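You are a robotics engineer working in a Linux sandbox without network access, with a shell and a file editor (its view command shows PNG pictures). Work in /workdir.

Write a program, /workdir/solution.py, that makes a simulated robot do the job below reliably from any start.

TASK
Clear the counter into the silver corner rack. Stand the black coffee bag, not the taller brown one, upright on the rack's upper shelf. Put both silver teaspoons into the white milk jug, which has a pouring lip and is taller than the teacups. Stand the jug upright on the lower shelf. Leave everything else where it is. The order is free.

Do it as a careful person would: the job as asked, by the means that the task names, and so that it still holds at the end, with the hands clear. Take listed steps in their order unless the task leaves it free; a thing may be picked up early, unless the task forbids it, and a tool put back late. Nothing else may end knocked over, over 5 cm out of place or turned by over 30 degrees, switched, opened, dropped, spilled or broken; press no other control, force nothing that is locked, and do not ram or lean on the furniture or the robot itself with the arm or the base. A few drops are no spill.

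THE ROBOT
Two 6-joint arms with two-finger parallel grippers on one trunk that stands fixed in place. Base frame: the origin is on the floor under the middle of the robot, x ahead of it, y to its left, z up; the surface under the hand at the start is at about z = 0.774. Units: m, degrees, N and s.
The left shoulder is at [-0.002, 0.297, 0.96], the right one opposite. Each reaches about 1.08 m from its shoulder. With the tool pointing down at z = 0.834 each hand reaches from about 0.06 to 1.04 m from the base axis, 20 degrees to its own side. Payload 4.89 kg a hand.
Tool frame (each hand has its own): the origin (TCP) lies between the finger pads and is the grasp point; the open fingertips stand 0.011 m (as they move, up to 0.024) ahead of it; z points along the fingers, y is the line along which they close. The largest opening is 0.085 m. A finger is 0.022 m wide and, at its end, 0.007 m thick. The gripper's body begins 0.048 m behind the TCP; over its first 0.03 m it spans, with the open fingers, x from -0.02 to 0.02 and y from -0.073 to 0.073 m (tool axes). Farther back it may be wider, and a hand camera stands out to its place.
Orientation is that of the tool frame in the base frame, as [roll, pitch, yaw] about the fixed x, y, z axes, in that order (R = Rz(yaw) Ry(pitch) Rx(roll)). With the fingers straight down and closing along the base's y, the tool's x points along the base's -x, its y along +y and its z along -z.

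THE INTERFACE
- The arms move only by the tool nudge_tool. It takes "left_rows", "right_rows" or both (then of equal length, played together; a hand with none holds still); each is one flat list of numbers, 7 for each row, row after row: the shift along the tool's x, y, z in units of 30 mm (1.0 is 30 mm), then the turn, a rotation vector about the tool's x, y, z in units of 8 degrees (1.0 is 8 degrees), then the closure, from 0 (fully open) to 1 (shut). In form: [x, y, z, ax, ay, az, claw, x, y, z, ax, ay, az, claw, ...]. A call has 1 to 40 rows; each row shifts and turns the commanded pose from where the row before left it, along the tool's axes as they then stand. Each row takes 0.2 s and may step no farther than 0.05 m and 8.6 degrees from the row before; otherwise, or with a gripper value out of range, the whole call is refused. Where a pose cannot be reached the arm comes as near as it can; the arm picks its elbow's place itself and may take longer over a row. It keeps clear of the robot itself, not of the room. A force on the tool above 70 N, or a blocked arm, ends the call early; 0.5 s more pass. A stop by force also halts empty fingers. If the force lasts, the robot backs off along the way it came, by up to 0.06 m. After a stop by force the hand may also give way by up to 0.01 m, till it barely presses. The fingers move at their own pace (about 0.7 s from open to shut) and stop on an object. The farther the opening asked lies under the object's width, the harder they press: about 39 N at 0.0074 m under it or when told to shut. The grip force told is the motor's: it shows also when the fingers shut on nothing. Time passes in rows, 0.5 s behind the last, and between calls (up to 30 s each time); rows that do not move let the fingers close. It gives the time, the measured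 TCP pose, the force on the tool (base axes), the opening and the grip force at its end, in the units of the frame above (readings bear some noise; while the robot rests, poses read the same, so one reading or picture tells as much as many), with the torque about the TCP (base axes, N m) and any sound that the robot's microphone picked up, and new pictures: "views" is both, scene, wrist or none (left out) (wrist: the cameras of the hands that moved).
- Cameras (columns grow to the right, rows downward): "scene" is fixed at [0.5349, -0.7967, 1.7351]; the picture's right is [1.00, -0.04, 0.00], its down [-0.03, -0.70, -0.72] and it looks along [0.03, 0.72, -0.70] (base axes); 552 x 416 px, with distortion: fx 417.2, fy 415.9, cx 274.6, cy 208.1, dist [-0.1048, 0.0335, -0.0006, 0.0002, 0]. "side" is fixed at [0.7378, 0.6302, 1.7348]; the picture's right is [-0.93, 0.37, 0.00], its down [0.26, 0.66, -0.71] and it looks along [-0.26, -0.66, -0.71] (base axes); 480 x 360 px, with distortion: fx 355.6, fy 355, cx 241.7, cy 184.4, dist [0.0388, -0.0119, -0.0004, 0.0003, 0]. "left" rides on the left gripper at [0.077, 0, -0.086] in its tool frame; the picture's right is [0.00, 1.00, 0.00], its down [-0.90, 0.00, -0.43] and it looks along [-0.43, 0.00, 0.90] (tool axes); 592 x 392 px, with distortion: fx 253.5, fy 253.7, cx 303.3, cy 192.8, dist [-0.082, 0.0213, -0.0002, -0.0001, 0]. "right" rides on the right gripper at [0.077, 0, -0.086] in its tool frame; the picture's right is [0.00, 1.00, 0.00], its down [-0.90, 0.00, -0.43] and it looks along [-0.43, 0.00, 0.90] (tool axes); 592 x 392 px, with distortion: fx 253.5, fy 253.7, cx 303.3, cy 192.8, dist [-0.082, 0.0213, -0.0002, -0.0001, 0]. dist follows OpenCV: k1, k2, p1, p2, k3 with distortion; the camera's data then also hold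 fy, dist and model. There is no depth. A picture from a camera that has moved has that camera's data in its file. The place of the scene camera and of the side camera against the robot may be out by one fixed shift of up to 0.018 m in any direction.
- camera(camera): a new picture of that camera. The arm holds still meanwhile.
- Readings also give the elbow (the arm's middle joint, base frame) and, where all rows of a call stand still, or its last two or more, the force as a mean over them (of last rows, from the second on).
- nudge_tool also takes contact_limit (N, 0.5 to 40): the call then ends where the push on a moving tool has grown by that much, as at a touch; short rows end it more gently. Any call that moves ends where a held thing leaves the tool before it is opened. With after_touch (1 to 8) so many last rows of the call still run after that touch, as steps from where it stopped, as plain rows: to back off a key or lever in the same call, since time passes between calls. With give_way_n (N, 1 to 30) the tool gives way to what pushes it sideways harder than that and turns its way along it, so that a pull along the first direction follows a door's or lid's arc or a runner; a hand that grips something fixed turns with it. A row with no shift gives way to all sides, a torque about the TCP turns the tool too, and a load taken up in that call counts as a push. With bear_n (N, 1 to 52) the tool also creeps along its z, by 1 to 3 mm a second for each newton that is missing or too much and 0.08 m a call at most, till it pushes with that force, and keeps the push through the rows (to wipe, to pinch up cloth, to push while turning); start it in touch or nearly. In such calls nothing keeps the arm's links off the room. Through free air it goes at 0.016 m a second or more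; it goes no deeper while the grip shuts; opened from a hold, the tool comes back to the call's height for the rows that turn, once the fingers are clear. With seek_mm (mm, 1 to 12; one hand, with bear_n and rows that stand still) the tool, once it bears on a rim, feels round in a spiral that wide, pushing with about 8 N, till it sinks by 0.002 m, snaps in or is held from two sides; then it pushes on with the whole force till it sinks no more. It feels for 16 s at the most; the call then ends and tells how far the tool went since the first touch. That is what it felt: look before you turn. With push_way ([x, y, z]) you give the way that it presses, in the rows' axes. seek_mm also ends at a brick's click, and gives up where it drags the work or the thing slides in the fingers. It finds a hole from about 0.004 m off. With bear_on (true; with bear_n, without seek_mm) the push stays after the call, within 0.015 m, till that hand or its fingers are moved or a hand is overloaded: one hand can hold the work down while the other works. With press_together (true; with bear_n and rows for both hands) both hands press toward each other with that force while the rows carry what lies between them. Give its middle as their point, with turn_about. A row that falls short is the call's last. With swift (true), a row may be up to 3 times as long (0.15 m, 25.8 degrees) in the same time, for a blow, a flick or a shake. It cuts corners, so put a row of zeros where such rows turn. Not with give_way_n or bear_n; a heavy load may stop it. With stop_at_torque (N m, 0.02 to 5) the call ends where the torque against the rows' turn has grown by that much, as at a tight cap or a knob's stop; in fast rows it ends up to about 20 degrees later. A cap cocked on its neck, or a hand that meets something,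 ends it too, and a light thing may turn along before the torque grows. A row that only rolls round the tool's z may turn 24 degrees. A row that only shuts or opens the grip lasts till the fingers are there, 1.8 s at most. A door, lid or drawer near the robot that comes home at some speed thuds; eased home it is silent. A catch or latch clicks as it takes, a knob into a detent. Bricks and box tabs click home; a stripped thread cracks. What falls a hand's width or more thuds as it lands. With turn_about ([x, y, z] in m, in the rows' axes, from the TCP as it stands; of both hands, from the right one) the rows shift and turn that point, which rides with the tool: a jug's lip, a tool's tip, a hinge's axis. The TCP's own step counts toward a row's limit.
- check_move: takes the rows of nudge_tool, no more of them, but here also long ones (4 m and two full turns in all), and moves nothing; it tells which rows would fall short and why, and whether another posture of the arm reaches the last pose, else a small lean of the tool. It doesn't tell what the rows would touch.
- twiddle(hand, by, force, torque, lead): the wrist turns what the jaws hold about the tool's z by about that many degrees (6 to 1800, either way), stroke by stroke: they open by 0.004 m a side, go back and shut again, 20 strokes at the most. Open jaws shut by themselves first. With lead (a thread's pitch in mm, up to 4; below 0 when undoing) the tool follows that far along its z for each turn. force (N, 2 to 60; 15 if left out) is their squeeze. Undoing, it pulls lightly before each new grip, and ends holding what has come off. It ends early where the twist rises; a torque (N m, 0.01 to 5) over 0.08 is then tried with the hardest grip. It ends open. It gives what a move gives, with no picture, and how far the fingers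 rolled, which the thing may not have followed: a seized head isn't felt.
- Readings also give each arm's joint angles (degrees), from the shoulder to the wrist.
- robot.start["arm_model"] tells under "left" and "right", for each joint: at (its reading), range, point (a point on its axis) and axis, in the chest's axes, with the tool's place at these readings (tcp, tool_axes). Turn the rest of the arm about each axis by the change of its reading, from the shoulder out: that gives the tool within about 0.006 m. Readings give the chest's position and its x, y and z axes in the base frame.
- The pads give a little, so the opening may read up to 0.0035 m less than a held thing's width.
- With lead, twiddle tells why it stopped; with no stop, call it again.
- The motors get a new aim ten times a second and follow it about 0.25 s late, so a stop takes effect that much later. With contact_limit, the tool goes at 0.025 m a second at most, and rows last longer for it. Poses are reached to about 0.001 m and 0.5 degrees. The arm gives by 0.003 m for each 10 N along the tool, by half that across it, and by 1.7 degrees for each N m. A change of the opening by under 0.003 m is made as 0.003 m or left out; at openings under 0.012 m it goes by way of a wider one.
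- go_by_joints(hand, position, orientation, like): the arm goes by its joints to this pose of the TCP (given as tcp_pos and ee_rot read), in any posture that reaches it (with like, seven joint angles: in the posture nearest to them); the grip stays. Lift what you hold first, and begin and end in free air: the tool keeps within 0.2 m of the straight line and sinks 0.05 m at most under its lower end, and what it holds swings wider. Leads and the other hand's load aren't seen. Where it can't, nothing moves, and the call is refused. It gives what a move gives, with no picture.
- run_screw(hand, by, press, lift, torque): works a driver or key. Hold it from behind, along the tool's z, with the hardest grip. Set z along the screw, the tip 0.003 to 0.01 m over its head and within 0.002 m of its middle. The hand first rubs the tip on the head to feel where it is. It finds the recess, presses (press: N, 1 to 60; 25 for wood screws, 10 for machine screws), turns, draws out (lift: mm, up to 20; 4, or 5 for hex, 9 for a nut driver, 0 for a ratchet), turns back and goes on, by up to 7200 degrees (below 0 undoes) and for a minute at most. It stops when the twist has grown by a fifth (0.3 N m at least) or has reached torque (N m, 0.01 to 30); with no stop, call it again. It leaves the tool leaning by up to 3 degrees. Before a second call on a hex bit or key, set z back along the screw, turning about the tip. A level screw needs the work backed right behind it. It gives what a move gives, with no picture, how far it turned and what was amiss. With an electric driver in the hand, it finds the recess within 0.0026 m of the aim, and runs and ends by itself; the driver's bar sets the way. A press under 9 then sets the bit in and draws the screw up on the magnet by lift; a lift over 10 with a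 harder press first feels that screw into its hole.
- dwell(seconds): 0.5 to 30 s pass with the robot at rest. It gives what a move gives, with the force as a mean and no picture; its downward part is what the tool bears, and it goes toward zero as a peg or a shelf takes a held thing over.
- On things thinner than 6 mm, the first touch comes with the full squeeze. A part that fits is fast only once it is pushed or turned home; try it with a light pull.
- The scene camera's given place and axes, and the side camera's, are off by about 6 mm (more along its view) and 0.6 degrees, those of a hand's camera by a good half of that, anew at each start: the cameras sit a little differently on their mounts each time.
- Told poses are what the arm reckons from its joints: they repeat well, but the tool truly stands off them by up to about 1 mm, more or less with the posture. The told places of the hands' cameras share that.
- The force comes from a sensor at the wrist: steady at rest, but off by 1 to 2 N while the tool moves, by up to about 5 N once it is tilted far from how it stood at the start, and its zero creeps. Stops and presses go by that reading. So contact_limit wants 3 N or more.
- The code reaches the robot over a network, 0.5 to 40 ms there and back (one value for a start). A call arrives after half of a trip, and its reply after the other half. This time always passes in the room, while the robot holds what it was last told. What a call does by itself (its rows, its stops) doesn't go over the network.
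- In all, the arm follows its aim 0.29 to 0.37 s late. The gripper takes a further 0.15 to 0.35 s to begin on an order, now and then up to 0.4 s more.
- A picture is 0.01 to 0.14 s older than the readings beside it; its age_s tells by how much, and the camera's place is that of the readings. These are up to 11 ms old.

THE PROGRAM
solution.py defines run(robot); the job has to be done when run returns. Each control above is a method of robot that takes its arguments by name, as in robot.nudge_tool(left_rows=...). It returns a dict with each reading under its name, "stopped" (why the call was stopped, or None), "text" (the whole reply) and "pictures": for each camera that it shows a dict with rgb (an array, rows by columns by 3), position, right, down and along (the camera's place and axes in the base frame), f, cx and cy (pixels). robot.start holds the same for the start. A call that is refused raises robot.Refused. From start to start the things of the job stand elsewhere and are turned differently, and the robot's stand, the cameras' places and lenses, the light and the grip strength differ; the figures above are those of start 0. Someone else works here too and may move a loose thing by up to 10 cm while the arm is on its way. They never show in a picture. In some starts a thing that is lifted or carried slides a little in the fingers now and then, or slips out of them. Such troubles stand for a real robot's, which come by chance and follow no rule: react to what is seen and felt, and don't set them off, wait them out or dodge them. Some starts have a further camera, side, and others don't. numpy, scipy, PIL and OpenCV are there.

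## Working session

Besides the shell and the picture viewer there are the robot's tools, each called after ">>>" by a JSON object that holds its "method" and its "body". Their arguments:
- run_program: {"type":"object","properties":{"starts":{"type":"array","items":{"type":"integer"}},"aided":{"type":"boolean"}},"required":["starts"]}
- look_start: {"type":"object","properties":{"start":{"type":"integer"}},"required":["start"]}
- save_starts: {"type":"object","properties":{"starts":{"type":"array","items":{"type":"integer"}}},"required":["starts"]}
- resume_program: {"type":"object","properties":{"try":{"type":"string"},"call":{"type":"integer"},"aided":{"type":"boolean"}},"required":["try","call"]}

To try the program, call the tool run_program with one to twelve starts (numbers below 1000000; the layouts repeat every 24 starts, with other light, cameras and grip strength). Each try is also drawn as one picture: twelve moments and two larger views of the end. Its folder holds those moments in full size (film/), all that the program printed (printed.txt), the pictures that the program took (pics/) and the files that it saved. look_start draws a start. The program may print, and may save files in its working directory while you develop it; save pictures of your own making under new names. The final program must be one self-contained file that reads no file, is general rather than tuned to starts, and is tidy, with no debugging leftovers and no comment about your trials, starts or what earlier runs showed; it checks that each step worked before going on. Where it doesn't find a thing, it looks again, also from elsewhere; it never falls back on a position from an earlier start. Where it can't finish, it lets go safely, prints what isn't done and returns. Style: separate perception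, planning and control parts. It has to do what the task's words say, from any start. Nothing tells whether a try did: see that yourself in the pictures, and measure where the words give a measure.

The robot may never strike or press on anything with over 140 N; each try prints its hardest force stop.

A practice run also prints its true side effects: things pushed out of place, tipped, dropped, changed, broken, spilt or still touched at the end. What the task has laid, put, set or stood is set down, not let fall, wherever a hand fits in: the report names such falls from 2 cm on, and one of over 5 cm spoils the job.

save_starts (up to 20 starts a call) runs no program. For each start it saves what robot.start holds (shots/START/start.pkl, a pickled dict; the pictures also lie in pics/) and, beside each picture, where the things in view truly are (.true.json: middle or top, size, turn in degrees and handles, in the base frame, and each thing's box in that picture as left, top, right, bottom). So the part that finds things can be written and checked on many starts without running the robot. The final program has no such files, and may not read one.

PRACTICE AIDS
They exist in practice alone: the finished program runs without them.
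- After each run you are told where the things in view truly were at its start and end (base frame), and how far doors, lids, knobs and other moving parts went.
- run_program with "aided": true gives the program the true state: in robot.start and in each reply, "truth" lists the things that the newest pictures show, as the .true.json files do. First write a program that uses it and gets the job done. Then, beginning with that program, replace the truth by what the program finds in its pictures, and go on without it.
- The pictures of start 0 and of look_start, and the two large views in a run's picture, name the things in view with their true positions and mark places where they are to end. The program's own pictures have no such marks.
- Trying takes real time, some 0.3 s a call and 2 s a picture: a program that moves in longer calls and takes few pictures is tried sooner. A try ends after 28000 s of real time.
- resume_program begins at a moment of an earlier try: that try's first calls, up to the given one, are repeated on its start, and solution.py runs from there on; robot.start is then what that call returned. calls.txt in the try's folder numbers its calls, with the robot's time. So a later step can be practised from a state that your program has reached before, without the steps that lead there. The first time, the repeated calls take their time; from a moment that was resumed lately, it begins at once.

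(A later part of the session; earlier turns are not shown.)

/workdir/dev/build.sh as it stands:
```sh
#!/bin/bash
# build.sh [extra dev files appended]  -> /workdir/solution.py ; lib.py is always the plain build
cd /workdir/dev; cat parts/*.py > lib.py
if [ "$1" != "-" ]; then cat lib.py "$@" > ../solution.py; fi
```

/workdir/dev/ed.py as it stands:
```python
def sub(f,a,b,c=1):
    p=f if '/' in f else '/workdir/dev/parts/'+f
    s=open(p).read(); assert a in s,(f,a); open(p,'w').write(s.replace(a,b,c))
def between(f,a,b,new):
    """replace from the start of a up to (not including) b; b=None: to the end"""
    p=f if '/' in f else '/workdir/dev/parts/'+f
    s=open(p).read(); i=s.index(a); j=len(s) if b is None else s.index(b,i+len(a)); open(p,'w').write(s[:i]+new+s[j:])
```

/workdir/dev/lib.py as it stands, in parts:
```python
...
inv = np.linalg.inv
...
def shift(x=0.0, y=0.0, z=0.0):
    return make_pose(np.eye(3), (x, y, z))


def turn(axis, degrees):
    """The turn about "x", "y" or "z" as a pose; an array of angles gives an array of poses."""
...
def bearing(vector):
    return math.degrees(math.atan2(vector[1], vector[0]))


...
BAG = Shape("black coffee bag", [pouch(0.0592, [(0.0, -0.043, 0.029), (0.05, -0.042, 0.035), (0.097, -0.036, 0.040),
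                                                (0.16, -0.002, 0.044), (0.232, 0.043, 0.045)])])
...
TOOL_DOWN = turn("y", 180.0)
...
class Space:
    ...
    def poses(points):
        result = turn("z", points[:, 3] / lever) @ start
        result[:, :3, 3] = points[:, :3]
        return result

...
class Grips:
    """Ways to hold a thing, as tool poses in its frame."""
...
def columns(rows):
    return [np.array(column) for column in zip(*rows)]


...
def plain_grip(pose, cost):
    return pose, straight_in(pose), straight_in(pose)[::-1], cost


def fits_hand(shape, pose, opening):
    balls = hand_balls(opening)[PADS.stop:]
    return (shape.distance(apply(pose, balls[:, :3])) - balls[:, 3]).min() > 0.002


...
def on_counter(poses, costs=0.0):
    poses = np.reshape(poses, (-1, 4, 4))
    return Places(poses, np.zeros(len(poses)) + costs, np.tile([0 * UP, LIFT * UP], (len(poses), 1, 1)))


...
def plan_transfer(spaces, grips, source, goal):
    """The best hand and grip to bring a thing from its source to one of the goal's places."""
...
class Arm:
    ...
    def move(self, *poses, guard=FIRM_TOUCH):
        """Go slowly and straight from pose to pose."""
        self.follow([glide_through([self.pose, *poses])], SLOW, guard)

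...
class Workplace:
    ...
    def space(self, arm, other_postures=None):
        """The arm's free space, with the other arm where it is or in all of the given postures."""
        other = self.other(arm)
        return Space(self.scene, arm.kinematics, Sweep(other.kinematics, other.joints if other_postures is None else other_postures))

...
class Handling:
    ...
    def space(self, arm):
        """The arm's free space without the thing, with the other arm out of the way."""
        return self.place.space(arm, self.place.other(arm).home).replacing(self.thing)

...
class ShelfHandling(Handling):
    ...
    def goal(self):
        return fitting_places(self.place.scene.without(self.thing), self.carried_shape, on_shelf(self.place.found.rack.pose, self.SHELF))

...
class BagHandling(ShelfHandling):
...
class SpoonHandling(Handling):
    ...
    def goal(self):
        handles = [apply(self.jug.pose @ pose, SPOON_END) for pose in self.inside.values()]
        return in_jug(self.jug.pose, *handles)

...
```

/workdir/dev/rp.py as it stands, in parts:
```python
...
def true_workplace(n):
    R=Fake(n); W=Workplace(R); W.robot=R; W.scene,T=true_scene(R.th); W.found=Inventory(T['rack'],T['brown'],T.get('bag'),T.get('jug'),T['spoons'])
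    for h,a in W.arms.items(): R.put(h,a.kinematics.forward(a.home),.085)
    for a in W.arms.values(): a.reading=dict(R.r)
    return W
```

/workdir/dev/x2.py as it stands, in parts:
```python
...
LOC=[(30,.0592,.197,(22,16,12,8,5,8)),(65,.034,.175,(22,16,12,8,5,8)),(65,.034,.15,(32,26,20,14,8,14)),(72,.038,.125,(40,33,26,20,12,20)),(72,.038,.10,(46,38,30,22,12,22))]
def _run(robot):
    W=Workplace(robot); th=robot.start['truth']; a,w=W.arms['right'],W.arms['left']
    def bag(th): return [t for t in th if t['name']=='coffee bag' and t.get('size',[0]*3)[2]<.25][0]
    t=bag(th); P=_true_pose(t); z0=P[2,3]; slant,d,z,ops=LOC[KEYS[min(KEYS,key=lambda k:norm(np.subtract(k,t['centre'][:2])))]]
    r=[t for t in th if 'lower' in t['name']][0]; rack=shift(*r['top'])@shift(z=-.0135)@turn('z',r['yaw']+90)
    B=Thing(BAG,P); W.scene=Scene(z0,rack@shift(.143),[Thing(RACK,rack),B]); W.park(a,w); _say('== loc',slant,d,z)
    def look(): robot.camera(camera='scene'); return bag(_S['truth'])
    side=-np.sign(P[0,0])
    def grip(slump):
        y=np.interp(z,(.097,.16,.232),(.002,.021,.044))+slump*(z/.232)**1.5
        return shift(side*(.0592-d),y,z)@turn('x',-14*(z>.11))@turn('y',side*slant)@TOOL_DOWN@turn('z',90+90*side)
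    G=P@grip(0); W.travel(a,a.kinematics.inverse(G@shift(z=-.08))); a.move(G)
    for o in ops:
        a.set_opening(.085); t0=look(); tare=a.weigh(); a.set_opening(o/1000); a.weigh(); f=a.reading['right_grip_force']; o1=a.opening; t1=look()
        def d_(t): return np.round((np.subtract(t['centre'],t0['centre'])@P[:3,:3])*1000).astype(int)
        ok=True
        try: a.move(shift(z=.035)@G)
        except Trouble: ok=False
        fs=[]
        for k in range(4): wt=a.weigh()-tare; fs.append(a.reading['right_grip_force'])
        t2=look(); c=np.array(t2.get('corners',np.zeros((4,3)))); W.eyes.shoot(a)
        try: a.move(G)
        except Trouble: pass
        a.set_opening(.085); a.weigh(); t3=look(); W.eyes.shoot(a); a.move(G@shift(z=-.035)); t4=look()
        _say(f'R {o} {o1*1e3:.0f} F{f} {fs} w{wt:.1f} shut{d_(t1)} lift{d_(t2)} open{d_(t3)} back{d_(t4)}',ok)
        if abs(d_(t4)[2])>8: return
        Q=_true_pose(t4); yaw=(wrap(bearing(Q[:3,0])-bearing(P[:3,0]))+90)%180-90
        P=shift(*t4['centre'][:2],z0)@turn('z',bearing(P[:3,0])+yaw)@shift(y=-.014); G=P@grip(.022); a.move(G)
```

>>> {"method": "run_program", "body": {"starts": [0,4,6,7,10,14,15,17,18,22], "aided": true}}

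```text
start 0: the program ran to its end; ended at 154 s after 132 calls; force stops 0; side effects: none; picture: runs/012_start0/film.png
truly, at the start (base frame, m): coffee bag middle [0.8, -0.383, 0.89], turned 26.0 degrees; corner rack upper shelf top [0.852, -0.065, 1.038], turned -91.0 degrees; teaspoon middle [0.349, 0.082, 0.781], turned 30.0 degrees; milk jug middle [0.519, -0.068, 0.824], turned -165.0 degrees; teaspoon middle [0.297, 0.253, 0.781], turned -74.0 degrees; corner rack lower shelf top [0.852, -0.065, 0.788], turned -91.0 degrees
truly, at the end (base frame, m): coffee bag middle [0.711, -0.164, 0.889]; corner rack upper shelf top [0.852, -0.065, 1.038], turned -91.0 degrees; teaspoon middle [0.349, 0.082, 0.781], turned 30.0 degrees; milk jug middle [0.519, -0.068, 0.824], turned -165.0 degrees; teaspoon middle [0.297, 0.253, 0.781], turned -74.0 degrees; corner rack lower shelf top [0.852, -0.065, 0.788], turned -91.0 degrees; corner rack middle [0.829, -0.087, 0.95], turned -91.0 degrees; saucer middle [0.598, -0.22, 0.785], turned -81.0 degrees; saucer middle [0.563, -0.412, 0.785], turned -51.0 degrees; teacup middle [0.897, 0.17, 0.805], turned -121.0 degrees; teacup middle [0.792, 0.226, 0.805], turned -106.0 degrees; sponge middle [0.557, 0.223, 0.79], turned -16.0 degrees; coffee bag middle [0.932, -0.502, 0.913], turned -91.0 degrees

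start 4: the program ran to its end; ended at 147 s after 131 calls; force stops 0; side effects: none; picture: runs/012_start4/film.png
truly, at the start (base frame, m): coffee bag middle [0.856, -0.315, 0.884], turned -179.0 degrees; corner rack upper shelf top [0.861, -0.055, 1.032], turned -93.0 degrees; teaspoon middle [0.327, -0.291, 0.775], turned -127.0 degrees; milk jug middle [0.483, -0.058, 0.818], turned 88.0 degrees; teaspoon middle [0.413, 0.117, 0.775], turned -40.0 degrees; corner rack lower shelf top [0.861, -0.055, 0.782], turned -93.0 degrees
truly, at the end (base frame, m): coffee bag middle [0.859, -0.423, 0.883]; corner rack upper shelf top [0.861, -0.055, 1.032], turned -93.0 degrees; teaspoon middle [0.327, -0.291, 0.775], turned -127.0 degrees; milk jug middle [0.483, -0.058, 0.818], turned 88.0 degrees; teaspoon middle [0.413, 0.117, 0.775], turned -40.0 degrees; corner rack lower shelf top [0.861, -0.055, 0.782], turned -93.0 degrees; coffee bag middle [0.922, -0.495, 0.907], turned -93.0 degrees; saucer middle [0.557, -0.389, 0.779], turned -53.0 degrees; saucer middle [0.555, -0.603, 0.779], turned -13.0 degrees; corner rack middle [0.837, -0.076, 0.944], turned -93.0 degrees; saucer middle [0.609, -0.203, 0.779], turned -93.0 degrees

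start 6: the program ran to its end; ended at 158 s after 132 calls; force stops 0; side effects: coffee bag black tipped; picture: runs/012_start6/film.png
truly, at the start (base frame, m): coffee bag middle [0.833, -0.299, 0.881], turned 7.0 degrees; corner rack upper shelf top [0.853, 0.032, 1.029], turned -86.0 degrees; teaspoon middle [0.365, -0.139, 0.773], turned -155.0 degrees; milk jug middle [0.525, 0.043, 0.815], turned -15.0 degrees; teaspoon middle [0.366, 0.34, 0.773], turned 144.0 degrees; corner rack lower shelf top [0.853, 0.032, 0.779], turned -86.0 degrees
truly, at the end (base frame, m): coffee bag middle [0.76, -0.052, 0.842]; corner rack upper shelf top [0.853, 0.032, 1.029], turned -86.0 degrees; teaspoon middle [0.365, -0.139, 0.773], turned -155.0 degrees; milk jug middle [0.525, 0.043, 0.815], turned -15.0 degrees; teaspoon middle [0.366, 0.34, 0.773], turned 144.0 degrees; corner rack lower shelf top [0.853, 0.032, 0.779], turned -86.0 degrees; corner rack middle [0.832, 0.009, 0.941], turned -86.0 degrees; saucer middle [0.621, -0.146, 0.776], turned -86.0 degrees; teacup middle [0.879, 0.271, 0.796], turned -116.0 degrees; teacup middle [0.771, 0.318, 0.796], turned -101.0 degrees; saucer middle [0.592, -0.337, 0.776], turned -46.0 degrees; sponge middle [0.537, 0.297, 0.782], turned -11.0 degrees; coffee bag middle [0.968, -0.397, 0.904], turned -86.0 degrees

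start 7: the program ran to its end; ended at 150 s after 132 calls; force stops 0; side effects: none; picture: runs/012_start7/film.png
truly, at the start (base frame, m): coffee bag middle [0.822, -0.268, 0.896], turned 163.0 degrees; corner rack upper shelf top [0.85, -0.021, 1.043], turned -92.0 degrees; teaspoon middle [0.384, -0.17, 0.787], turned -98.0 degrees; milk jug middle [0.571, 0.023, 0.83], turned 59.0 degrees; teaspoon middle [0.361, 0.075, 0.787], turned -127.0 degrees; corner rack lower shelf top [0.85, -0.021, 0.793], turned -92.0 degrees
truly, at the end (base frame, m): coffee bag middle [0.683, -0.469, 0.893]; corner rack upper shelf top [0.85, -0.021, 1.043], turned -92.0 degrees; teaspoon middle [0.384, -0.17, 0.787], turned -98.0 degrees; milk jug middle [0.571, 0.023, 0.83], turned 59.0 degrees; teaspoon middle [0.361, 0.075, 0.787], turned -127.0 degrees; corner rack lower shelf top [0.85, -0.021, 0.793], turned -92.0 degrees; saucer middle [0.557, -0.576, 0.79], turned -12.0 degrees; saucer middle [0.554, -0.362, 0.79], turned -52.0 degrees; coffee bag middle [0.922, -0.46, 0.919], turned -92.0 degrees; saucer middle [0.602, -0.175, 0.79], turned -92.0 degrees; clear plastic bag middle [0.618, -0.844, 0.78], its own corners [[0.475, -0.697, 0.782], [0.504, -1.02, 0.781], [0.761, -0.997, 0.782], [0.731, -0.673, 0.782]], 100% lying open

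start 10: the program ran to its end; ended at 148 s after 131 calls; force stops 0; side effects: none; picture: runs/012_start10/film.png
truly, at the start (base frame, m): coffee bag middle [0.876, -0.265, 0.886], turned 22.0 degrees; corner rack upper shelf top [0.879, 0.004, 1.033], turned -89.0 degrees; teaspoon middle [0.298, -0.126, 0.777], turned 70.0 degrees; milk jug middle [0.593, 0.131, 0.82], turned 49.0 degrees; teaspoon middle [0.291, 0.399, 0.777], turned -46.0 degrees; corner rack lower shelf top [0.879, 0.004, 0.783], turned -89.0 degrees
truly, at the end (base frame, m): coffee bag middle [0.778, -0.181, 0.883]; corner rack upper shelf top [0.879, 0.004, 1.033], turned -89.0 degrees; teaspoon middle [0.298, -0.126, 0.777], turned 70.0 degrees; milk jug middle [0.593, 0.131, 0.82], turned 49.0 degrees; teaspoon middle [0.291, 0.399, 0.777], turned -46.0 degrees; corner rack lower shelf top [0.879, 0.004, 0.783], turned -89.0 degrees; saucer middle [0.639, -0.163, 0.78], turned -89.0 degrees; corner rack middle [0.857, -0.018, 0.946], turned -89.0 degrees; saucer middle [0.601, -0.352, 0.78], turned -49.0 degrees; coffee bag middle [0.974, -0.43, 0.909], turned -89.0 degrees; saucer middle [0.616, -0.565, 0.78], turned -9.0 degrees

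start 14: the program ran to its end; ended at 154 s after 133 calls; force stops 0; side effects: none; picture: runs/012_start14/film.png
truly, at the start (base frame, m): coffee bag middle [0.816, -0.322, 0.893], turned -176.0 degrees; corner rack upper shelf top [0.851, -0.08, 1.04], turned -91.0 degrees; teaspoon middle [0.285, 0.045, 0.784], turned -136.0 degrees; milk jug middle [0.59, 0.049, 0.827], turned -15.0 degrees; teaspoon middle [0.429, 0.326, 0.784], turned 60.0 degrees; corner rack lower shelf top [0.851, -0.08, 0.79], turned -91.0 degrees
truly, at the end (base frame, m): coffee bag middle [0.739, -0.461, 0.89]; corner rack upper shelf top [0.851, -0.08, 1.04], turned -91.0 degrees; teaspoon middle [0.285, 0.045, 0.784], turned -136.0 degrees; milk jug middle [0.59, 0.049, 0.827], turned -15.0 degrees; teaspoon middle [0.429, 0.326, 0.784], turned 60.0 degrees; corner rack lower shelf top [0.851, -0.08, 0.79], turned -91.0 degrees; coffee bag middle [0.927, -0.518, 0.916], turned -91.0 degrees; saucer middle [0.559, -0.424, 0.787], turned -51.0 degrees; saucer middle [0.564, -0.638, 0.787], turned -11.0 degrees; saucer middle [0.605, -0.237, 0.787], turned -91.0 degrees; corner rack middle [0.828, -0.102, 0.953], turned -91.0 degrees

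start 15: the program ran to its end; ended at 154 s after 132 calls; force stops 0; side effects: none; picture: runs/012_start15/film.png
truly, at the start (base frame, m): coffee bag middle [0.842, -0.362, 0.881], turned 165.0 degrees; corner rack upper shelf top [0.9, -0.077, 1.028], turned -93.0 degrees; teaspoon middle [0.348, -0.256, 0.772], turned 75.0 degrees; milk jug middle [0.616, -0.059, 0.815], turned 2.0 degrees; teaspoon middle [0.469, 0.192, 0.772], turned 165.0 degrees; corner rack lower shelf top [0.9, -0.077, 0.778], turned -93.0 degrees
truly, at the end (base frame, m): coffee bag middle [0.782, -0.429, 0.879]; corner rack upper shelf top [0.9, -0.077, 1.028], turned -93.0 degrees; teaspoon middle [0.348, -0.256, 0.772], turned 75.0 degrees; milk jug middle [0.616, -0.059, 0.815], turned 2.0 degrees; teaspoon middle [0.469, 0.192, 0.772], turned 165.0 degrees; corner rack lower shelf top [0.9, -0.077, 0.778], turned -93.0 degrees; saucer middle [0.599, -0.413, 0.775], turned -53.0 degrees; coffee bag middle [0.965, -0.517, 0.904], turned -93.0 degrees; saucer middle [0.65, -0.227, 0.775], turned -93.0 degrees; saucer middle [0.599, -0.627, 0.775], turned -13.0 degrees; corner rack middle [0.877, -0.098, 0.94], turned -93.0 degrees

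start 17: the program ran to its end; ended at 150 s after 131 calls; force stops 0; side effects: none; picture: runs/012_start17/film.png
truly, at the start (base frame, m): coffee bag middle [0.804, -0.376, 0.895], turned 164.0 degrees; corner rack upper shelf top [0.853, -0.09, 1.043], turned -94.0 degrees; teaspoon middle [0.296, -0.046, 0.786], turned -113.0 degrees; milk jug middle [0.497, 0.016, 0.829], turned -117.0 degrees; teaspoon middle [0.373, 0.437, 0.786], turned -13.0 degrees; corner rack lower shelf top [0.853, -0.09, 0.793], turned -94.0 degrees
truly, at the end (base frame, m): coffee bag middle [0.762, -0.428, 0.893]; corner rack upper shelf top [0.853, -0.09, 1.043], turned -94.0 degrees; teaspoon middle [0.296, -0.046, 0.786], turned -113.0 degrees; milk jug middle [0.497, 0.016, 0.829], turned -117.0 degrees; teaspoon middle [0.373, 0.437, 0.786], turned -13.0 degrees; corner rack lower shelf top [0.853, -0.09, 0.793], turned -94.0 degrees; coffee bag middle [0.911, -0.531, 0.918], turned -94.0 degrees; saucer middle [0.547, -0.422, 0.79], turned -54.0 degrees; saucer middle [0.6, -0.237, 0.79], turned -94.0 degrees; saucer middle [0.543, -0.636, 0.79], turned -14.0 degrees; corner rack middle [0.829, -0.111, 0.955], turned -94.0 degrees

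start 18: the program ran to its end; ended at 149 s after 131 calls; force stops 0; side effects: none; picture: runs/012_start18/film.png
truly, at the start (base frame, m): coffee bag middle [0.906, -0.371, 0.894], turned 12.0 degrees; corner rack upper shelf top [0.874, -0.085, 1.041], turned -92.0 degrees; teaspoon middle [0.284, -0.255, 0.785], turned 13.0 degrees; milk jug middle [0.592, 0.018, 0.828], turned -106.0 degrees; teaspoon middle [0.334, 0.197, 0.785], turned 29.0 degrees; corner rack lower shelf top [0.874, -0.085, 0.791], turned -92.0 degrees
truly, at the end (base frame, m): coffee bag middle [0.868, -0.298, 0.892]; corner rack upper shelf top [0.874, -0.085, 1.041], turned -92.0 degrees; teaspoon middle [0.284, -0.255, 0.785], turned 13.0 degrees; milk jug middle [0.592, 0.018, 0.828], turned -106.0 degrees; teaspoon middle [0.334, 0.197, 0.785], turned 29.0 degrees; corner rack lower shelf top [0.874, -0.085, 0.791], turned -92.0 degrees; coffee bag middle [0.946, -0.523, 0.917], turned -92.0 degrees; corner rack middle [0.851, -0.106, 0.954], turned -92.0 degrees; saucer middle [0.626, -0.239, 0.788], turned -92.0 degrees; saucer middle [0.574, -0.421, 0.788], turned -42.0 degrees; saucer middle [0.586, -0.642, 0.788], turned -3.0 degrees

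start 22: the program ran to its end; ended at 150 s after 132 calls; force stops 0; side effects: none; picture: runs/012_start22/film.png
truly, at the start (base frame, m): coffee bag middle [0.935, -0.26, 0.888], turned 24.0 degrees; corner rack upper shelf top [0.869, 0.043, 1.035], turned -88.0 degrees; teaspoon middle [0.308, -0.262, 0.779], turned 171.0 degrees; milk jug middle [0.621, 0.156, 0.822], turned 121.0 degrees; teaspoon middle [0.414, 0.169, 0.779], turned -34.0 degrees; corner rack lower shelf top [0.869, 0.043, 0.785], turned -88.0 degrees
truly, at the end (base frame, m): coffee bag middle [0.91, -0.225, 0.886]; corner rack upper shelf top [0.869, 0.043, 1.035], turned -88.0 degrees; teaspoon middle [0.308, -0.262, 0.779], turned 171.0 degrees; milk jug middle [0.621, 0.156, 0.822], turned 121.0 degrees; teaspoon middle [0.414, 0.169, 0.779], turned -34.0 degrees; corner rack lower shelf top [0.869, 0.043, 0.785], turned -88.0 degrees; coffee bag middle [0.969, -0.39, 0.911], turned -88.0 degrees; corner rack middle [0.847, 0.02, 0.948], turned -88.0 degrees; saucer middle [0.631, -0.127, 0.782], turned -88.0 degrees; saucer middle [0.588, -0.319, 0.782], turned -46.0 degrees; saucer middle [0.625, -0.507, 0.782], turned -21.0 degrees
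```

```bash
cd /workdir; for s in 0 4 6 7 10 14 15 17 18 22; do grep -hE '== loc| R |Error' runs/012_start$s/trace.txt | cut -d' ' -f2- | sed -E 's/  +/ /g; s/\[ /[/g; s/ True//'; done
```

```text
== loc 30 0.0592 0.197
R 22 22 F0.9 [0.0, 0.1, 0.1, 0.0] w0.0 shut[1 -6 1] lift[1 -6 2] open[1 -2 1] back[0 0 0]
R 16 16 F1.0 [0.7, 0.4, 0.5, 0.2] w3.2 shut[1 5 -1] lift[8 32 17] open[8 57 1] back[9 59 1]
R 12 10 F1.8 [1.0, 0.8, 0.7, 0.9] w3.0 shut[0 4 -1] lift[9 27 17] open[7 53 -1] back[14 53 1]
R 8 8 F1.3 [0.7, 0.4, 1.0, 1.6] w2.9 shut[1 6 -1] lift[11 27 19] open[11 52 -1] back[19 53 0]
R 5 5 F2.9 [2.5, 2.5, 2.6, 2.8] w3.9 shut[1 5 -1] lift[2 13 26] open[2 17 1] back[1 18 1]
R 8 4 F4.3 [3.5, 3.2, 2.9, 3.3] w3.1 shut[0 6 -1] lift[1 16 24] open[3 17 0] back[4 20 0]
== loc 30 0.0592 0.197
R 22 22 F1.1 [0.2, 0.1, 0.1, 0.2] w0.8 shut[0 -7 1] lift[1 -7 2] open[0 0 0] back[0 0 0]
R 16 16 F0.9 [0.1, 0.0, 0.0, 0.1] w0.3 shut[0 5 -1] lift[0 0 0] open[0 0 0] back[0 0 0]
R 12 12 F2.0 [0.0, 0.1, 0.1, 0.0] w1.4 shut[0 5 -1] lift[1 0 0] open[1 0 0] back[1 0 0]
R 8 8 F1.2 [0.3, 0.3, 0.2, 0.2] w0.1 shut[-1 6 -1] lift[0 13 2] open[0 20 0] back[0 20 0]
R 5 6 F2.3 [0.5, 0.5, 0.2, 0.6] w1.3 shut[-1 5 0] lift[-6 30 10] open[-7 51 0] back[-8 53 0]
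R 8 8 F1.7 [0.7, 0.4, 0.4, 0.0] w3.7 shut[-1 3 -1] lift[9 12 7] open[9 13 1] back[10 14 1]
== loc 65 0.034 0.175
R 22 23 F1.8 [1.3, 1.1, 1.0, 0.9] w2.4 shut[1 12 0] lift[-8 19 20] open[-17 35 -1] back[-25 40 -1]
R 16 17 F3.2 [1.9, 2.4, 2.8, 2.9] w3.0 shut[1 2 0] lift[-3 13 26] open[-11 27 1] back[-13 30 1]
R 12 13 F3.6 [2.6, 2.5, 2.8, 2.4] w3.4 shut[1 4 0] lift[-2 15 27] open[-5 27 1] back[-7 30 0]
R 8 8 F3.7 [2.3, 2.8, 2.7, 2.7] w2.9 shut[0 4 0] lift[-3 18 26] open[-9 29 1] back[-13 32 0]
R 5 6 F3.8 [3.0, 3.3, 3.5, 3.5] w3.7 shut[1 4 0] lift[-2 18 28] open[6 37 4] back[9 50 1]
R 8 9 F0.0 [0.0, 0.0, 0.1, 0.1] w0.0 shut[0 0 0] lift[0 0 0] open[0 0 0] back[0 0 0]
== loc 65 0.034 0.175
R 22 23 F2.7 [1.7, 1.5, 1.5, 1.6] w3.2 shut[-1 12 -1] lift[7 20 22] open[16 35 -1] back[23 40 -2]
R 16 17 F3.1 [2.0, 2.4, 2.2, 2.8] w3.1 shut[-2 3 -1] lift[4 14 26] open[11 27 0] back[16 32 0]
R 12 12 F3.6 [2.7, 2.6, 2.9, 2.2] w3.2 shut[-1 4 -1] lift[3 18 27] open[9 27 0] back[13 32 0]
R 8 9 F3.3 [2.3, 3.0, 2.3, 2.7] w2.9 shut[-1 5 -1] lift[4 19 25] open[9 31 0] back[12 35 0]
R 5 2 F16.6 [16.2, 16.3, 16.2, 15.9] w3.3 shut[0 3 0] lift[4 20 29] open[7 37 0] back[8 40 -1]
R 8 3 F6.2 [5.1, 5.0, 5.3, 4.7] w2.3 shut[0 4 0] lift[5 20 28] open[10 38 1] back[16 44 1]
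== loc 65 0.034 0.15
R 32 33 F2.3 [1.4, 1.7, 1.0, 1.2] w3.0 shut[4 9 -1] lift[-5 9 21] open[-17 18 -2] back[-28 26 -3]
R 26 27 F3.8 [2.9, 2.9, 2.4, 3.3] w3.3 shut[1 3 -1] lift[0 7 29] open[-7 14 0] back[-11 15 1]
R 20 22 F5.2 [4.3, 4.9, 5.0, 4.5] w2.4 shut[0 2 -1] lift[0 7 31] open[-5 13 0] back[-8 13 0]
R 14 16 F6.5 [5.4, 6.2, 5.8, 6.2] w2.7 shut[1 3 -1] lift[1 8 31] open[-5 15 0] back[-6 15 0]
R 8 8 F8.7 [7.3, 7.2, 7.6, 7.3] w3.2 shut[0 3 0] lift[-2 9 32] open[-6 19 -1] back[-9 19 -1]
R 14 14 F4.3 [4.5, 3.6, 4.0, 3.4] w3.6 shut[1 3 0] lift[-1 9 31] open[-5 20 0] back[-5 20 0]
== loc 65 0.034 0.15
R 32 32 F2.7 [1.7, 2.0, 1.4, 1.5] w2.9 shut[-2 11 -1] lift[4 13 23] open[15 19 -2] back[27 26 -3]
R 26 27 F3.4 [3.0, 2.8, 2.7, 2.5] w3.8 shut[-2 4 -1] lift[2 9 25] open[11 20 0] back[19 19 0]
R 20 22 F4.6 [4.3, 4.6, 4.3, 4.3] w3.0 shut[-2 5 -1] lift[-1 9 29] open[5 12 0] back[8 12 1]
R 14 16 F5.8 [5.2, 4.7, 5.7, 5.7] w3.2 shut[-1 5 -1] lift[2 10 30] open[7 15 -1] back[10 15 0]
R 8 8 F1.4 [1.2, 1.2, 2.0, 0.7] w3.5 shut[0 5 -1] lift[4 11 26] open[11 21 -1] back[15 23 -1]
R 14 14 F2.6 [0.8, 1.3, 0.9, 1.3] w3.3 shut[0 5 0] lift[4 12 20] open[12 26 -1] back[17 28 0]
== loc 72 0.038 0.125
R 40 41 F3.1 [1.0, 1.3, 1.2, 1.3] w2.3 shut[-5 10 -1] lift[-2 7 18] open[8 17 -4] back[20 22 -3]
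R 33 34 F4.9 [3.9, 4.2, 3.6, 3.8] w3.0 shut[-3 3 -1] lift[-4 4 30] open[5 10 0] back[8 12 1]
R 26 27 F6.0 [6.0, 5.3, 6.0, 5.9] w3.3 shut[-3 1 0] lift[-3 4 31] open[3 8 1] back[5 10 1]
R 20 20 F1.5 [0.1, 0.2, 0.8, 0.6] w3.3 shut[0 2 -1] lift[-1 6 27] open[3 18 -1] back[6 20 0]
R 12 13 F7.7 [7.7, 7.6, 7.4, 7.1] w3.9 shut[0 2 0] lift[0 4 34] open[5 8 0] back[7 9 0]
R 20 21 F6.4 [5.8, 5.3, 5.8, 5.0] w3.1 shut[0 1 0] lift[-1 3 33] open[2 6 1] back[2 6 1]
== loc 72 0.038 0.125
R 40 40 F4.3 [0.3, 0.2, 0.2, 0.6] w0.9 shut[-7 9 0] lift[-5 4 4] open[3 19 -2] back[4 20 -2]
R 33 34 F5.8 [4.5, 4.9, 5.5, 4.8] w3.6 shut[-2 1 0] lift[-4 2 32] open[3 6 1] back[3 6 1]
R 26 26 F1.0 [0.7, 0.5, 0.7, 0.5] w3.1 shut[-3 2 -1] lift[-1 4 24] open[5 11 -1] back[10 11 -1]
R 20 21 F4.7 [5.9, 6.3, 5.5, 6.0] w2.6 shut[-1 2 1] lift[-1 4 33] open[2 6 1] back[2 6 1]
R 12 12 F4.0 [4.2, 3.5, 4.4, 3.5] w3.4 shut[0 4 -1] lift[0 6 33] open[4 13 -2] back[5 13 -2]
R 20 19 F4.7 [3.3, 5.0, 4.2, 3.6] w3.1 shut[0 1 1] lift[-1 4 34] open[1 6 1] back[1 6 1]
== loc 72 0.038 0.1
R 46 48 F5.0 [4.3, 4.3, 5.0, 4.3] w2.6 shut[5 -3 0] lift[7 -5 32] open[-3 1 0] back[-3 3 0]
R 38 39 F4.7 [5.3, 5.6, 5.4, 5.1] w2.1 shut[6 4 -1] lift[7 5 30] open[-2 6 0] back[-2 6 0]
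R 30 32 F6.9 [6.0, 6.4, 6.1, 6.2] w2.8 shut[3 4 -2] lift[5 5 32] open[-2 7 0] back[-1 7 0]
R 22 24 F9.6 [9.7, 9.1, 8.9, 9.2] w3.3 shut[7 5 -2] lift[8 6 29] open[-2 3 0] back[-2 3 0]
R 12 15 F13.5 [12.7, 12.4, 11.8, 11.2] w2.6 shut[3 5 -2] lift[2 7 32] open[-10 36 -2] back[-9 35 -1]
R 22 24 F9.7 [8.3, 9.4, 9.0, 8.6] w2.4 shut[3 3 -1] lift[4 4 32] open[0 10 -1] back[2 11 0]
== loc 72 0.038 0.1
R 46 48 F4.5 [4.5, 4.7, 5.0, 4.8] w3.3 shut[5 -4 0] lift[9 -6 30] open[-3 -2 0] back[-3 0 0]
R 38 40 F6.5 [5.9, 6.1, 6.1, 5.6] w3.1 shut[5 2 -1] lift[6 5 28] open[-2 4 0] back[-2 5 0]
R 30 32 F7.6 [7.5, 8.0, 8.0, 7.4] w2.4 shut[6 5 -3] lift[8 5 28] open[-1 4 0] back[-1 3 0]
R 22 24 F9.9 [10.3, 9.8, 9.7, 9.9] w3.3 shut[3 3 -1] lift[5 5 33] open[0 4 0] back[0 4 0]
R 12 15 F13.9 [12.8, 12.4, 12.2, 12.1] w2.9 shut[1 4 -1] lift[1 5 33] open[0 4 -1] back[-3 5 -1]
R 22 24 F8.0 [7.2, 7.3, 7.5, 6.6] w2.9 shut[2 1 0] lift[3 3 34] open[-1 6 0] back[-1 8 1]
```

```bash
cd /workdir/dev
cat > t31.py <<'E'
from rp import *
def body_grips():
    rows=[];P=[]
    for side,slant,lean,yaw,z,roll in itertools.product((1,-1),(45,52,58,65,72,80),(6,0,-8),(-10,0,10),(.10,),(0,180)):
        att=turn('z',yaw)@turn('x',lean)@turn('y',side*slant)@TOOL_DOWN@turn('z',roll)
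        for d in np.arange(.044,0.01,-.002):
            pose=shift(side*(.0592-d),.004,z)@att
            if fits_hand(BAG,pose,.085): rows.append(plain_grip(pose,0)); P.append((side,slant,lean,yaw,roll,round(d*1000))); break
    return Grips(*columns(rows),width=.03,opening=.085),np.array(P)
G,P=body_grips(); print(len(P),P[(P[:,0]==1)&(P[:,3]==0)&(P[:,4]==180)][:,[1,2,5]].tolist())
for n in range(24):
    W=true_workplace(n)
    h=BagHandling(W,W.found.bag); sp={k:h.space(a) for k,a in W.arms.items()}; L=inv(W.found.rack.pose)@h.thing.pose; h.carried_shape=BAG; goal=h.goal(); out=[]
    for dmin in (32,26,20):
        t=plan_transfer(sp,G[P[:,5]>=dmin],on_counter(h.thing.pose),goal); out+=[t.hand and t.hand[0],round(t.cost,1),t.hand and P[np.abs(G.poses-t.grip.poses[0]).sum((1,2)).argmin()].tolist()]
        if t.cost<3: break
    print(n,L[:2,3].round(2),round(bearing(L[:3,0])),*out)
E
export OMP_NUM_THREADS=1; python3 t31.py
```

```text
194 [[45, 0, 16], [45, -8, 14], [52, 6, 14], [52, 0, 24], [52, -8, 24], [58, 6, 16], [58, 0, 30], [58, -8, 30], [65, 6, 20], [65, 0, 34], [65, -8, 34], [72, 6, 22], [72, 0, 28], [72, -8, 38], [80, 6, 24], [80, 0, 28], [80, -8, 30]]
0 [-0.05 -0.32] 27 r 2.5 [-1, 65, 0, 0, 180, 34]
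1 [ 0.09 -0.29] -90 None inf None None inf None None inf None
2 [-0.04 -0.45] -78 None inf None r 3.3 [1, 72, 6, -10, 0, 26] r 2.1 [1, 58, 6, -10, 180, 20]
3 [-0.05 -0.27] 135 r 3.5 [1, 65, -8, 0, 0, 34] r 1.2 [1, 52, 0, 0, 0, 26]
4 [ 0.01 -0.26] -176 r 16.9 [1, 65, -8, 0, 180, 34] r 0.7 [1, 52, -8, -10, 180, 28]
5 [-0.05 -0.29] -59 None inf None r 2.1 [-1, 52, -8, 10, 0, 28]
6 [-0.04 -0.33] 3 r 16.9 [-1, 65, -8, 0, 0, 34] r 0.7 [-1, 52, -8, 10, 0, 28]
7 [-0.02 -0.25] 165 r 4.5 [1, 65, 0, 0, 180, 34] r 0.7 [1, 52, -8, -10, 180, 28]
8 [ 0.04 -0.25] 134 None inf None None inf None r 2.5 [1, 52, -8, 10, 180, 20]
9 [-0.02 -0.3 ] 95 None inf None None inf None None inf None
10 [-0.01 -0.27] 21 r 5.1 [-1, 65, 0, 0, 0, 34] r 0.7 [-1, 52, -8, 10, 0, 28]
11 [ 0.06 -0.25] 56 r 12.1 [-1, 65, -8, 0, 180, 34] r 4.0 [-1, 58, -8, 0, 0, 30] r 2.8 [-1, 58, -8, -10, 0, 22]
12 [ 0.01 -0.25] 53 r 1.3 [-1, 65, 0, 0, 0, 34]
13 [ 0.07 -0.25] 60 None inf None r 13.1 [-1, 65, -8, -10, 180, 26] r 11.7 [-1, 58, -8, -10, 0, 22]
14 [-0.03 -0.24] -175 r 5.0 [1, 65, 0, 0, 180, 34] r 0.7 [1, 52, -8, -10, 180, 28]
15 [-0.04 -0.29] 168 r 1.9 [1, 65, 0, 0, 180, 34]
16 [ 0.06 -0.25] 37 r 2.6 [-1, 65, 0, 0, 180, 34]
17 [-0.03 -0.29] 168 r 2.6 [1, 65, 0, 0, 180, 34]
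18 [ 0.04 -0.28] 14 r 5.1 [-1, 65, 0, 0, 0, 34] r 0.9 [-1, 58, -8, 0, 0, 30]
19 [ 0.05 -0.23] -2 r 16.9 [-1, 65, -8, 0, 0, 34] r 0.8 [-1, 52, -8, 10, 0, 28]
20 [ 0.03 -0.3 ] 165 r 3.1 [1, 65, 0, 0, 0, 34] r 1.0 [1, 52, 0, 0, 0, 26]
21 [-0.03 -0.35] -93 None inf None r 6.2 [1, 72, 6, -10, 0, 26] r 4.1 [1, 58, 6, -10, 0, 20]
22 [ 0.06 -0.31] 22 r 5.1 [-1, 65, 0, 0, 0, 34] r 2.1 [-1, 58, -8, 0, 0, 30]
23 [-0.04 -0.3 ] -101 r 2.5 [1, 65, 0, 0, 0, 34]
```

```bash
cd /workdir/dev && python3 - <<'E'
from ed import *
f='/workdir/dev/x2.py'
between(f,'LOC=','def _run','O=(28,28,20,20,34,14)\nLOC=[(52,.024,.10,O),(45,.016,.10,O),(52,.024,.08,O),(45,.016,.08,O),(45,.028,.09,O)]\n')
sub(f,"G@shift(z=-.08))); a.move(G)","shift(z=.02)@G@shift(z=-.08))); a.move(shift(z=.02)@G@shift(z=-.02),G)")
sub(f,"a.move(G@shift(z=-.035))","a.move(G@shift(z=-.01))")
sub(f,"lift{d_(t2)}","lift{d_(t2)} tilt {np.degrees((c[0,2]-c[1,2])/.118):.0f} {np.degrees((c[3,2]-c[2,2])/.118):.0f}")
sub(f,"F{f} {fs} w{wt:.1f}","F{f} {fs[-1]}")
E
./build.sh tracing.py x2.py
```

```text
(no output)
```

>>> {"method": "run_program", "body": {"starts": [0,4,6,7,10,14,15,17,18,22], "aided": true}}

```text
start 0: the program ran to its end; ended at 140 s after 130 calls; force stops 0; side effects: none; picture: runs/013_start0/film.png
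truly, at the start (base frame, m): coffee bag middle [0.8, -0.383, 0.89], turned 26.0 degrees; corner rack upper shelf top [0.852, -0.065, 1.038], turned -91.0 degrees; teaspoon middle [0.349, 0.082, 0.781], turned 30.0 degrees; milk jug middle [0.519, -0.068, 0.824], turned -165.0 degrees; teaspoon middle [0.297, 0.253, 0.781], turned -74.0 degrees; corner rack lower shelf top [0.852, -0.065, 0.788], turned -91.0 degrees
truly, at the end (base frame, m): coffee bag middle [0.742, -0.355, 0.888]; corner rack upper shelf top [0.852, -0.065, 1.038], turned -91.0 degrees; teaspoon middle [0.349, 0.082, 0.781], turned 30.0 degrees; milk jug middle [0.519, -0.068, 0.824], turned -165.0 degrees; teaspoon middle [0.297, 0.253, 0.781], turned -74.0 degrees; corner rack lower shelf top [0.852, -0.065, 0.788], turned -91.0 degrees; saucer middle [0.563, -0.412, 0.785], turned -51.0 degrees; saucer middle [0.607, -0.225, 0.785], turned -91.0 degrees; coffee bag middle [0.932, -0.502, 0.913], turned -91.0 degrees; saucer middle [0.57, -0.626, 0.785], turned -11.0 degrees; corner rack middle [0.829, -0.087, 0.95], turned -91.0 degrees

start 4: the program ran to its end; ended at 153 s after 134 calls; force stops 0; side effects: none; picture: runs/013_start4/film.png
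truly, at the start (base frame, m): coffee bag middle [0.856, -0.315, 0.884], turned -179.0 degrees; corner rack upper shelf top [0.861, -0.055, 1.032], turned -93.0 degrees; teaspoon middle [0.327, -0.291, 0.775], turned -127.0 degrees; milk jug middle [0.483, -0.058, 0.818], turned 88.0 degrees; teaspoon middle [0.413, 0.117, 0.775], turned -40.0 degrees; corner rack lower shelf top [0.861, -0.055, 0.782], turned -93.0 degrees
truly, at the end (base frame, m): coffee bag middle [0.788, -0.366, 0.882]; corner rack upper shelf top [0.861, -0.055, 1.032], turned -93.0 degrees; teaspoon middle [0.327, -0.291, 0.775], turned -127.0 degrees; milk jug middle [0.483, -0.058, 0.818], turned 88.0 degrees; teaspoon middle [0.413, 0.117, 0.775], turned -40.0 degrees; corner rack lower shelf top [0.861, -0.055, 0.782], turned -93.0 degrees; saucer middle [0.557, -0.389, 0.779], turned -53.0 degrees; coffee bag middle [0.922, -0.495, 0.907], turned -93.0 degrees; saucer middle [0.609, -0.203, 0.779], turned -93.0 degrees; corner rack middle [0.837, -0.076, 0.944], turned -93.0 degrees; saucer middle [0.555, -0.603, 0.779], turned -13.0 degrees

start 6: the program ran to its end; ended at 150 s after 137 calls; force stops 0; side effects: none; picture: runs/013_start6/film.png
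truly, at the start (base frame, m): coffee bag middle [0.833, -0.299, 0.881], turned 7.0 degrees; corner rack upper shelf top [0.853, 0.032, 1.029], turned -86.0 degrees; teaspoon middle [0.365, -0.139, 0.773], turned -155.0 degrees; milk jug middle [0.525, 0.043, 0.815], turned -15.0 degrees; teaspoon middle [0.366, 0.34, 0.773], turned 144.0 degrees; corner rack lower shelf top [0.853, 0.032, 0.779], turned -86.0 degrees
truly, at the end (base frame, m): coffee bag middle [0.764, -0.271, 0.878]; corner rack upper shelf top [0.853, 0.032, 1.029], turned -86.0 degrees; teaspoon middle [0.365, -0.139, 0.773], turned -155.0 degrees; milk jug middle [0.525, 0.043, 0.815], turned -15.0 degrees; teaspoon middle [0.366, 0.34, 0.773], turned 144.0 degrees; corner rack lower shelf top [0.853, 0.032, 0.779], turned -86.0 degrees; saucer middle [0.592, -0.337, 0.776], turned -46.0 degrees; saucer middle [0.621, -0.146, 0.776], turned -86.0 degrees; coffee bag middle [0.968, -0.397, 0.904], turned -86.0 degrees; saucer middle [0.617, -0.549, 0.776], turned -6.0 degrees; corner rack middle [0.832, 0.009, 0.941], turned -86.0 degrees

start 7: the program ran to its end; ended at 147 s after 135 calls; force stops 0; side effects: coffee bag black is still touched; picture: runs/013_start7/film.png
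truly, at the start (base frame, m): coffee bag middle [0.822, -0.268, 0.896], turned 163.0 degrees; corner rack upper shelf top [0.85, -0.021, 1.043], turned -92.0 degrees; teaspoon middle [0.384, -0.17, 0.787], turned -98.0 degrees; milk jug middle [0.571, 0.023, 0.83], turned 59.0 degrees; teaspoon middle [0.361, 0.075, 0.787], turned -127.0 degrees; corner rack lower shelf top [0.85, -0.021, 0.793], turned -92.0 degrees
truly, at the end (base frame, m): coffee bag middle [0.738, -0.299, 0.892]; corner rack upper shelf top [0.85, -0.021, 1.043], turned -92.0 degrees; teaspoon middle [0.384, -0.17, 0.787], turned -98.0 degrees; milk jug middle [0.571, 0.023, 0.83], turned 59.0 degrees; teaspoon middle [0.361, 0.075, 0.787], turned -127.0 degrees; corner rack lower shelf top [0.85, -0.021, 0.793], turned -92.0 degrees; saucer middle [0.602, -0.175, 0.79], turned -92.0 degrees; saucer middle [0.554, -0.362, 0.79], turned -52.0 degrees; coffee bag middle [0.922, -0.46, 0.919], turned -92.0 degrees; corner rack middle [0.827, -0.043, 0.956], turned -92.0 degrees; saucer middle [0.557, -0.576, 0.79], turned -12.0 degrees

start 10: the program ran to its end; ended at 39 s after 26 calls; force stops 0; side effects: coffee bag black tipped; coffee bag black is still touched; picture: runs/013_start10/film.png
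truly, at the start (base frame, m): coffee bag middle [0.876, -0.265, 0.886], turned 22.0 degrees; corner rack upper shelf top [0.879, 0.004, 1.033], turned -89.0 degrees; teaspoon middle [0.298, -0.126, 0.777], turned 70.0 degrees; milk jug middle [0.593, 0.131, 0.82], turned 49.0 degrees; teaspoon middle [0.291, 0.399, 0.777], turned -46.0 degrees; corner rack lower shelf top [0.879, 0.004, 0.783], turned -89.0 degrees
truly, at the end (base frame, m): coffee bag middle [0.864, -0.207, 0.83]; corner rack upper shelf top [0.879, 0.004, 1.033], turned -89.0 degrees; teaspoon middle [0.298, -0.126, 0.777], turned 70.0 degrees; milk jug middle [0.593, 0.131, 0.82], turned 49.0 degrees; teaspoon middle [0.291, 0.399, 0.777], turned -46.0 degrees; corner rack lower shelf top [0.879, 0.004, 0.783], turned -89.0 degrees; coffee bag middle [0.974, -0.43, 0.909], turned -89.0 degrees; saucer middle [0.639, -0.163, 0.78], turned -89.0 degrees; saucer middle [0.601, -0.352, 0.78], turned -49.0 degrees; corner rack middle [0.857, -0.018, 0.946], turned -89.0 degrees; saucer middle [0.616, -0.565, 0.78], turned -9.0 degrees

start 14: the program ran to its end; ended at 103 s after 89 calls; force stops 0; side effects: coffee bag black tipped; coffee bag black is still touched; picture: runs/013_start14/film.png
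truly, at the start (base frame, m): coffee bag middle [0.816, -0.322, 0.893], turned -176.0 degrees; corner rack upper shelf top [0.851, -0.08, 1.04], turned -91.0 degrees; teaspoon middle [0.285, 0.045, 0.784], turned -136.0 degrees; milk jug middle [0.59, 0.049, 0.827], turned -15.0 degrees; teaspoon middle [0.429, 0.326, 0.784], turned 60.0 degrees; corner rack lower shelf top [0.851, -0.08, 0.79], turned -91.0 degrees
truly, at the end (base frame, m): coffee bag middle [0.816, -0.429, 0.865]; corner rack upper shelf top [0.851, -0.08, 1.04], turned -91.0 degrees; teaspoon middle [0.285, 0.045, 0.784], turned -136.0 degrees; milk jug middle [0.59, 0.049, 0.827], turned -15.0 degrees; teaspoon middle [0.429, 0.326, 0.784], turned 60.0 degrees; corner rack lower shelf top [0.851, -0.08, 0.79], turned -91.0 degrees; coffee bag middle [0.927, -0.518, 0.916], turned -91.0 degrees; saucer middle [0.605, -0.237, 0.787], turned -91.0 degrees; saucer middle [0.559, -0.424, 0.787], turned -51.0 degrees; corner rack middle [0.828, -0.102, 0.953], turned -91.0 degrees; saucer middle [0.564, -0.638, 0.787], turned -11.0 degrees

start 15: the program ran to its end; ended at 153 s after 139 calls; force stops 0; side effects: none; picture: runs/013_start15/film.png
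truly, at the start (base frame, m): coffee bag middle [0.842, -0.362, 0.881], turned 165.0 degrees; corner rack upper shelf top [0.9, -0.077, 1.028], turned -93.0 degrees; teaspoon middle [0.348, -0.256, 0.772], turned 75.0 degrees; milk jug middle [0.616, -0.059, 0.815], turned 2.0 degrees; teaspoon middle [0.469, 0.192, 0.772], turned 165.0 degrees; corner rack lower shelf top [0.9, -0.077, 0.778], turned -93.0 degrees
truly, at the end (base frame, m): coffee bag middle [0.799, -0.384, 0.877]; corner rack upper shelf top [0.9, -0.077, 1.028], turned -93.0 degrees; teaspoon middle [0.348, -0.256, 0.772], turned 75.0 degrees; milk jug middle [0.616, -0.059, 0.815], turned 2.0 degrees; teaspoon middle [0.469, 0.192, 0.772], turned 165.0 degrees; corner rack lower shelf top [0.9, -0.077, 0.778], turned -93.0 degrees; saucer middle [0.65, -0.227, 0.775], turned -93.0 degrees; saucer middle [0.599, -0.413, 0.775], turned -53.0 degrees; coffee bag middle [0.965, -0.517, 0.904], turned -93.0 degrees; corner rack middle [0.877, -0.098, 0.94], turned -93.0 degrees; saucer middle [0.599, -0.627, 0.775], turned -13.0 degrees

start 17: the program ran to its end; ended at 122 s after 113 calls; force stops 0; side effects: coffee bag black is still touched; picture: runs/013_start17/film.png
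truly, at the start (base frame, m): coffee bag middle [0.804, -0.376, 0.895], turned 164.0 degrees; corner rack upper shelf top [0.853, -0.09, 1.043], turned -94.0 degrees; teaspoon middle [0.296, -0.046, 0.786], turned -113.0 degrees; milk jug middle [0.497, 0.016, 0.829], turned -117.0 degrees; teaspoon middle [0.373, 0.437, 0.786], turned -13.0 degrees; corner rack lower shelf top [0.853, -0.09, 0.793], turned -94.0 degrees
truly, at the end (base frame, m): coffee bag middle [0.734, -0.435, 0.88]; corner rack upper shelf top [0.853, -0.09, 1.043], turned -94.0 degrees; teaspoon middle [0.296, -0.046, 0.786], turned -113.0 degrees; milk jug middle [0.497, 0.016, 0.829], turned -117.0 degrees; teaspoon middle [0.373, 0.437, 0.786], turned -13.0 degrees; corner rack lower shelf top [0.853, -0.09, 0.793], turned -94.0 degrees; saucer middle [0.547, -0.422, 0.79], turned -54.0 degrees; saucer middle [0.6, -0.237, 0.79], turned -94.0 degrees; coffee bag middle [0.911, -0.531, 0.918], turned -94.0 degrees; saucer middle [0.543, -0.636, 0.79], turned -14.0 degrees; corner rack middle [0.829, -0.111, 0.955], turned -94.0 degrees

start 18: the program ran to its end; ended at 137 s after 135 calls; force stops 0; side effects: coffee bag black is still touched; picture: runs/013_start18/film.png
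truly, at the start (base frame, m): coffee bag middle [0.906, -0.371, 0.894], turned 12.0 degrees; corner rack upper shelf top [0.874, -0.085, 1.041], turned -92.0 degrees; teaspoon middle [0.284, -0.255, 0.785], turned 13.0 degrees; milk jug middle [0.592, 0.018, 0.828], turned -106.0 degrees; teaspoon middle [0.334, 0.197, 0.785], turned 29.0 degrees; corner rack lower shelf top [0.874, -0.085, 0.791], turned -92.0 degrees
truly, at the end (base frame, m): coffee bag middle [0.868, -0.321, 0.888]; corner rack upper shelf top [0.874, -0.085, 1.041], turned -92.0 degrees; teaspoon middle [0.284, -0.255, 0.785], turned 13.0 degrees; milk jug middle [0.592, 0.018, 0.828], turned -106.0 degrees; teaspoon middle [0.334, 0.197, 0.785], turned 29.0 degrees; corner rack lower shelf top [0.874, -0.085, 0.791], turned -92.0 degrees; coffee bag middle [0.946, -0.523, 0.917], turned -92.0 degrees; saucer middle [0.626, -0.239, 0.788], turned -92.0 degrees; corner rack middle [0.851, -0.106, 0.954], turned -92.0 degrees; saucer middle [0.578, -0.426, 0.788], turned -52.0 degrees; saucer middle [0.581, -0.64, 0.788], turned -12.0 degrees

start 22: the program ran to its end; ended at 142 s after 134 calls; force stops 0; side effects: coffee bag black is still touched; picture: runs/013_start22/film.png
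truly, at the start (base frame, m): coffee bag middle [0.935, -0.26, 0.888], turned 24.0 degrees; corner rack upper shelf top [0.869, 0.043, 1.035], turned -88.0 degrees; teaspoon middle [0.308, -0.262, 0.779], turned 171.0 degrees; milk jug middle [0.621, 0.156, 0.822], turned 121.0 degrees; teaspoon middle [0.414, 0.169, 0.779], turned -34.0 degrees; corner rack lower shelf top [0.869, 0.043, 0.785], turned -88.0 degrees
truly, at the end (base frame, m): coffee bag middle [0.892, -0.216, 0.881]; corner rack upper shelf top [0.869, 0.043, 1.035], turned -88.0 degrees; teaspoon middle [0.308, -0.262, 0.779], turned 171.0 degrees; milk jug middle [0.621, 0.156, 0.822], turned 121.0 degrees; teaspoon middle [0.414, 0.169, 0.779], turned -34.0 degrees; corner rack lower shelf top [0.869, 0.043, 0.785], turned -88.0 degrees; coffee bag middle [0.969, -0.39, 0.911], turned -88.0 degrees; saucer middle [0.631, -0.127, 0.782], turned -88.0 degrees; corner rack middle [0.847, 0.02, 0.948], turned -88.0 degrees; saucer middle [0.595, -0.317, 0.782], turned -48.0 degrees; saucer middle [0.612, -0.53, 0.782], turned -8.0 degrees
```

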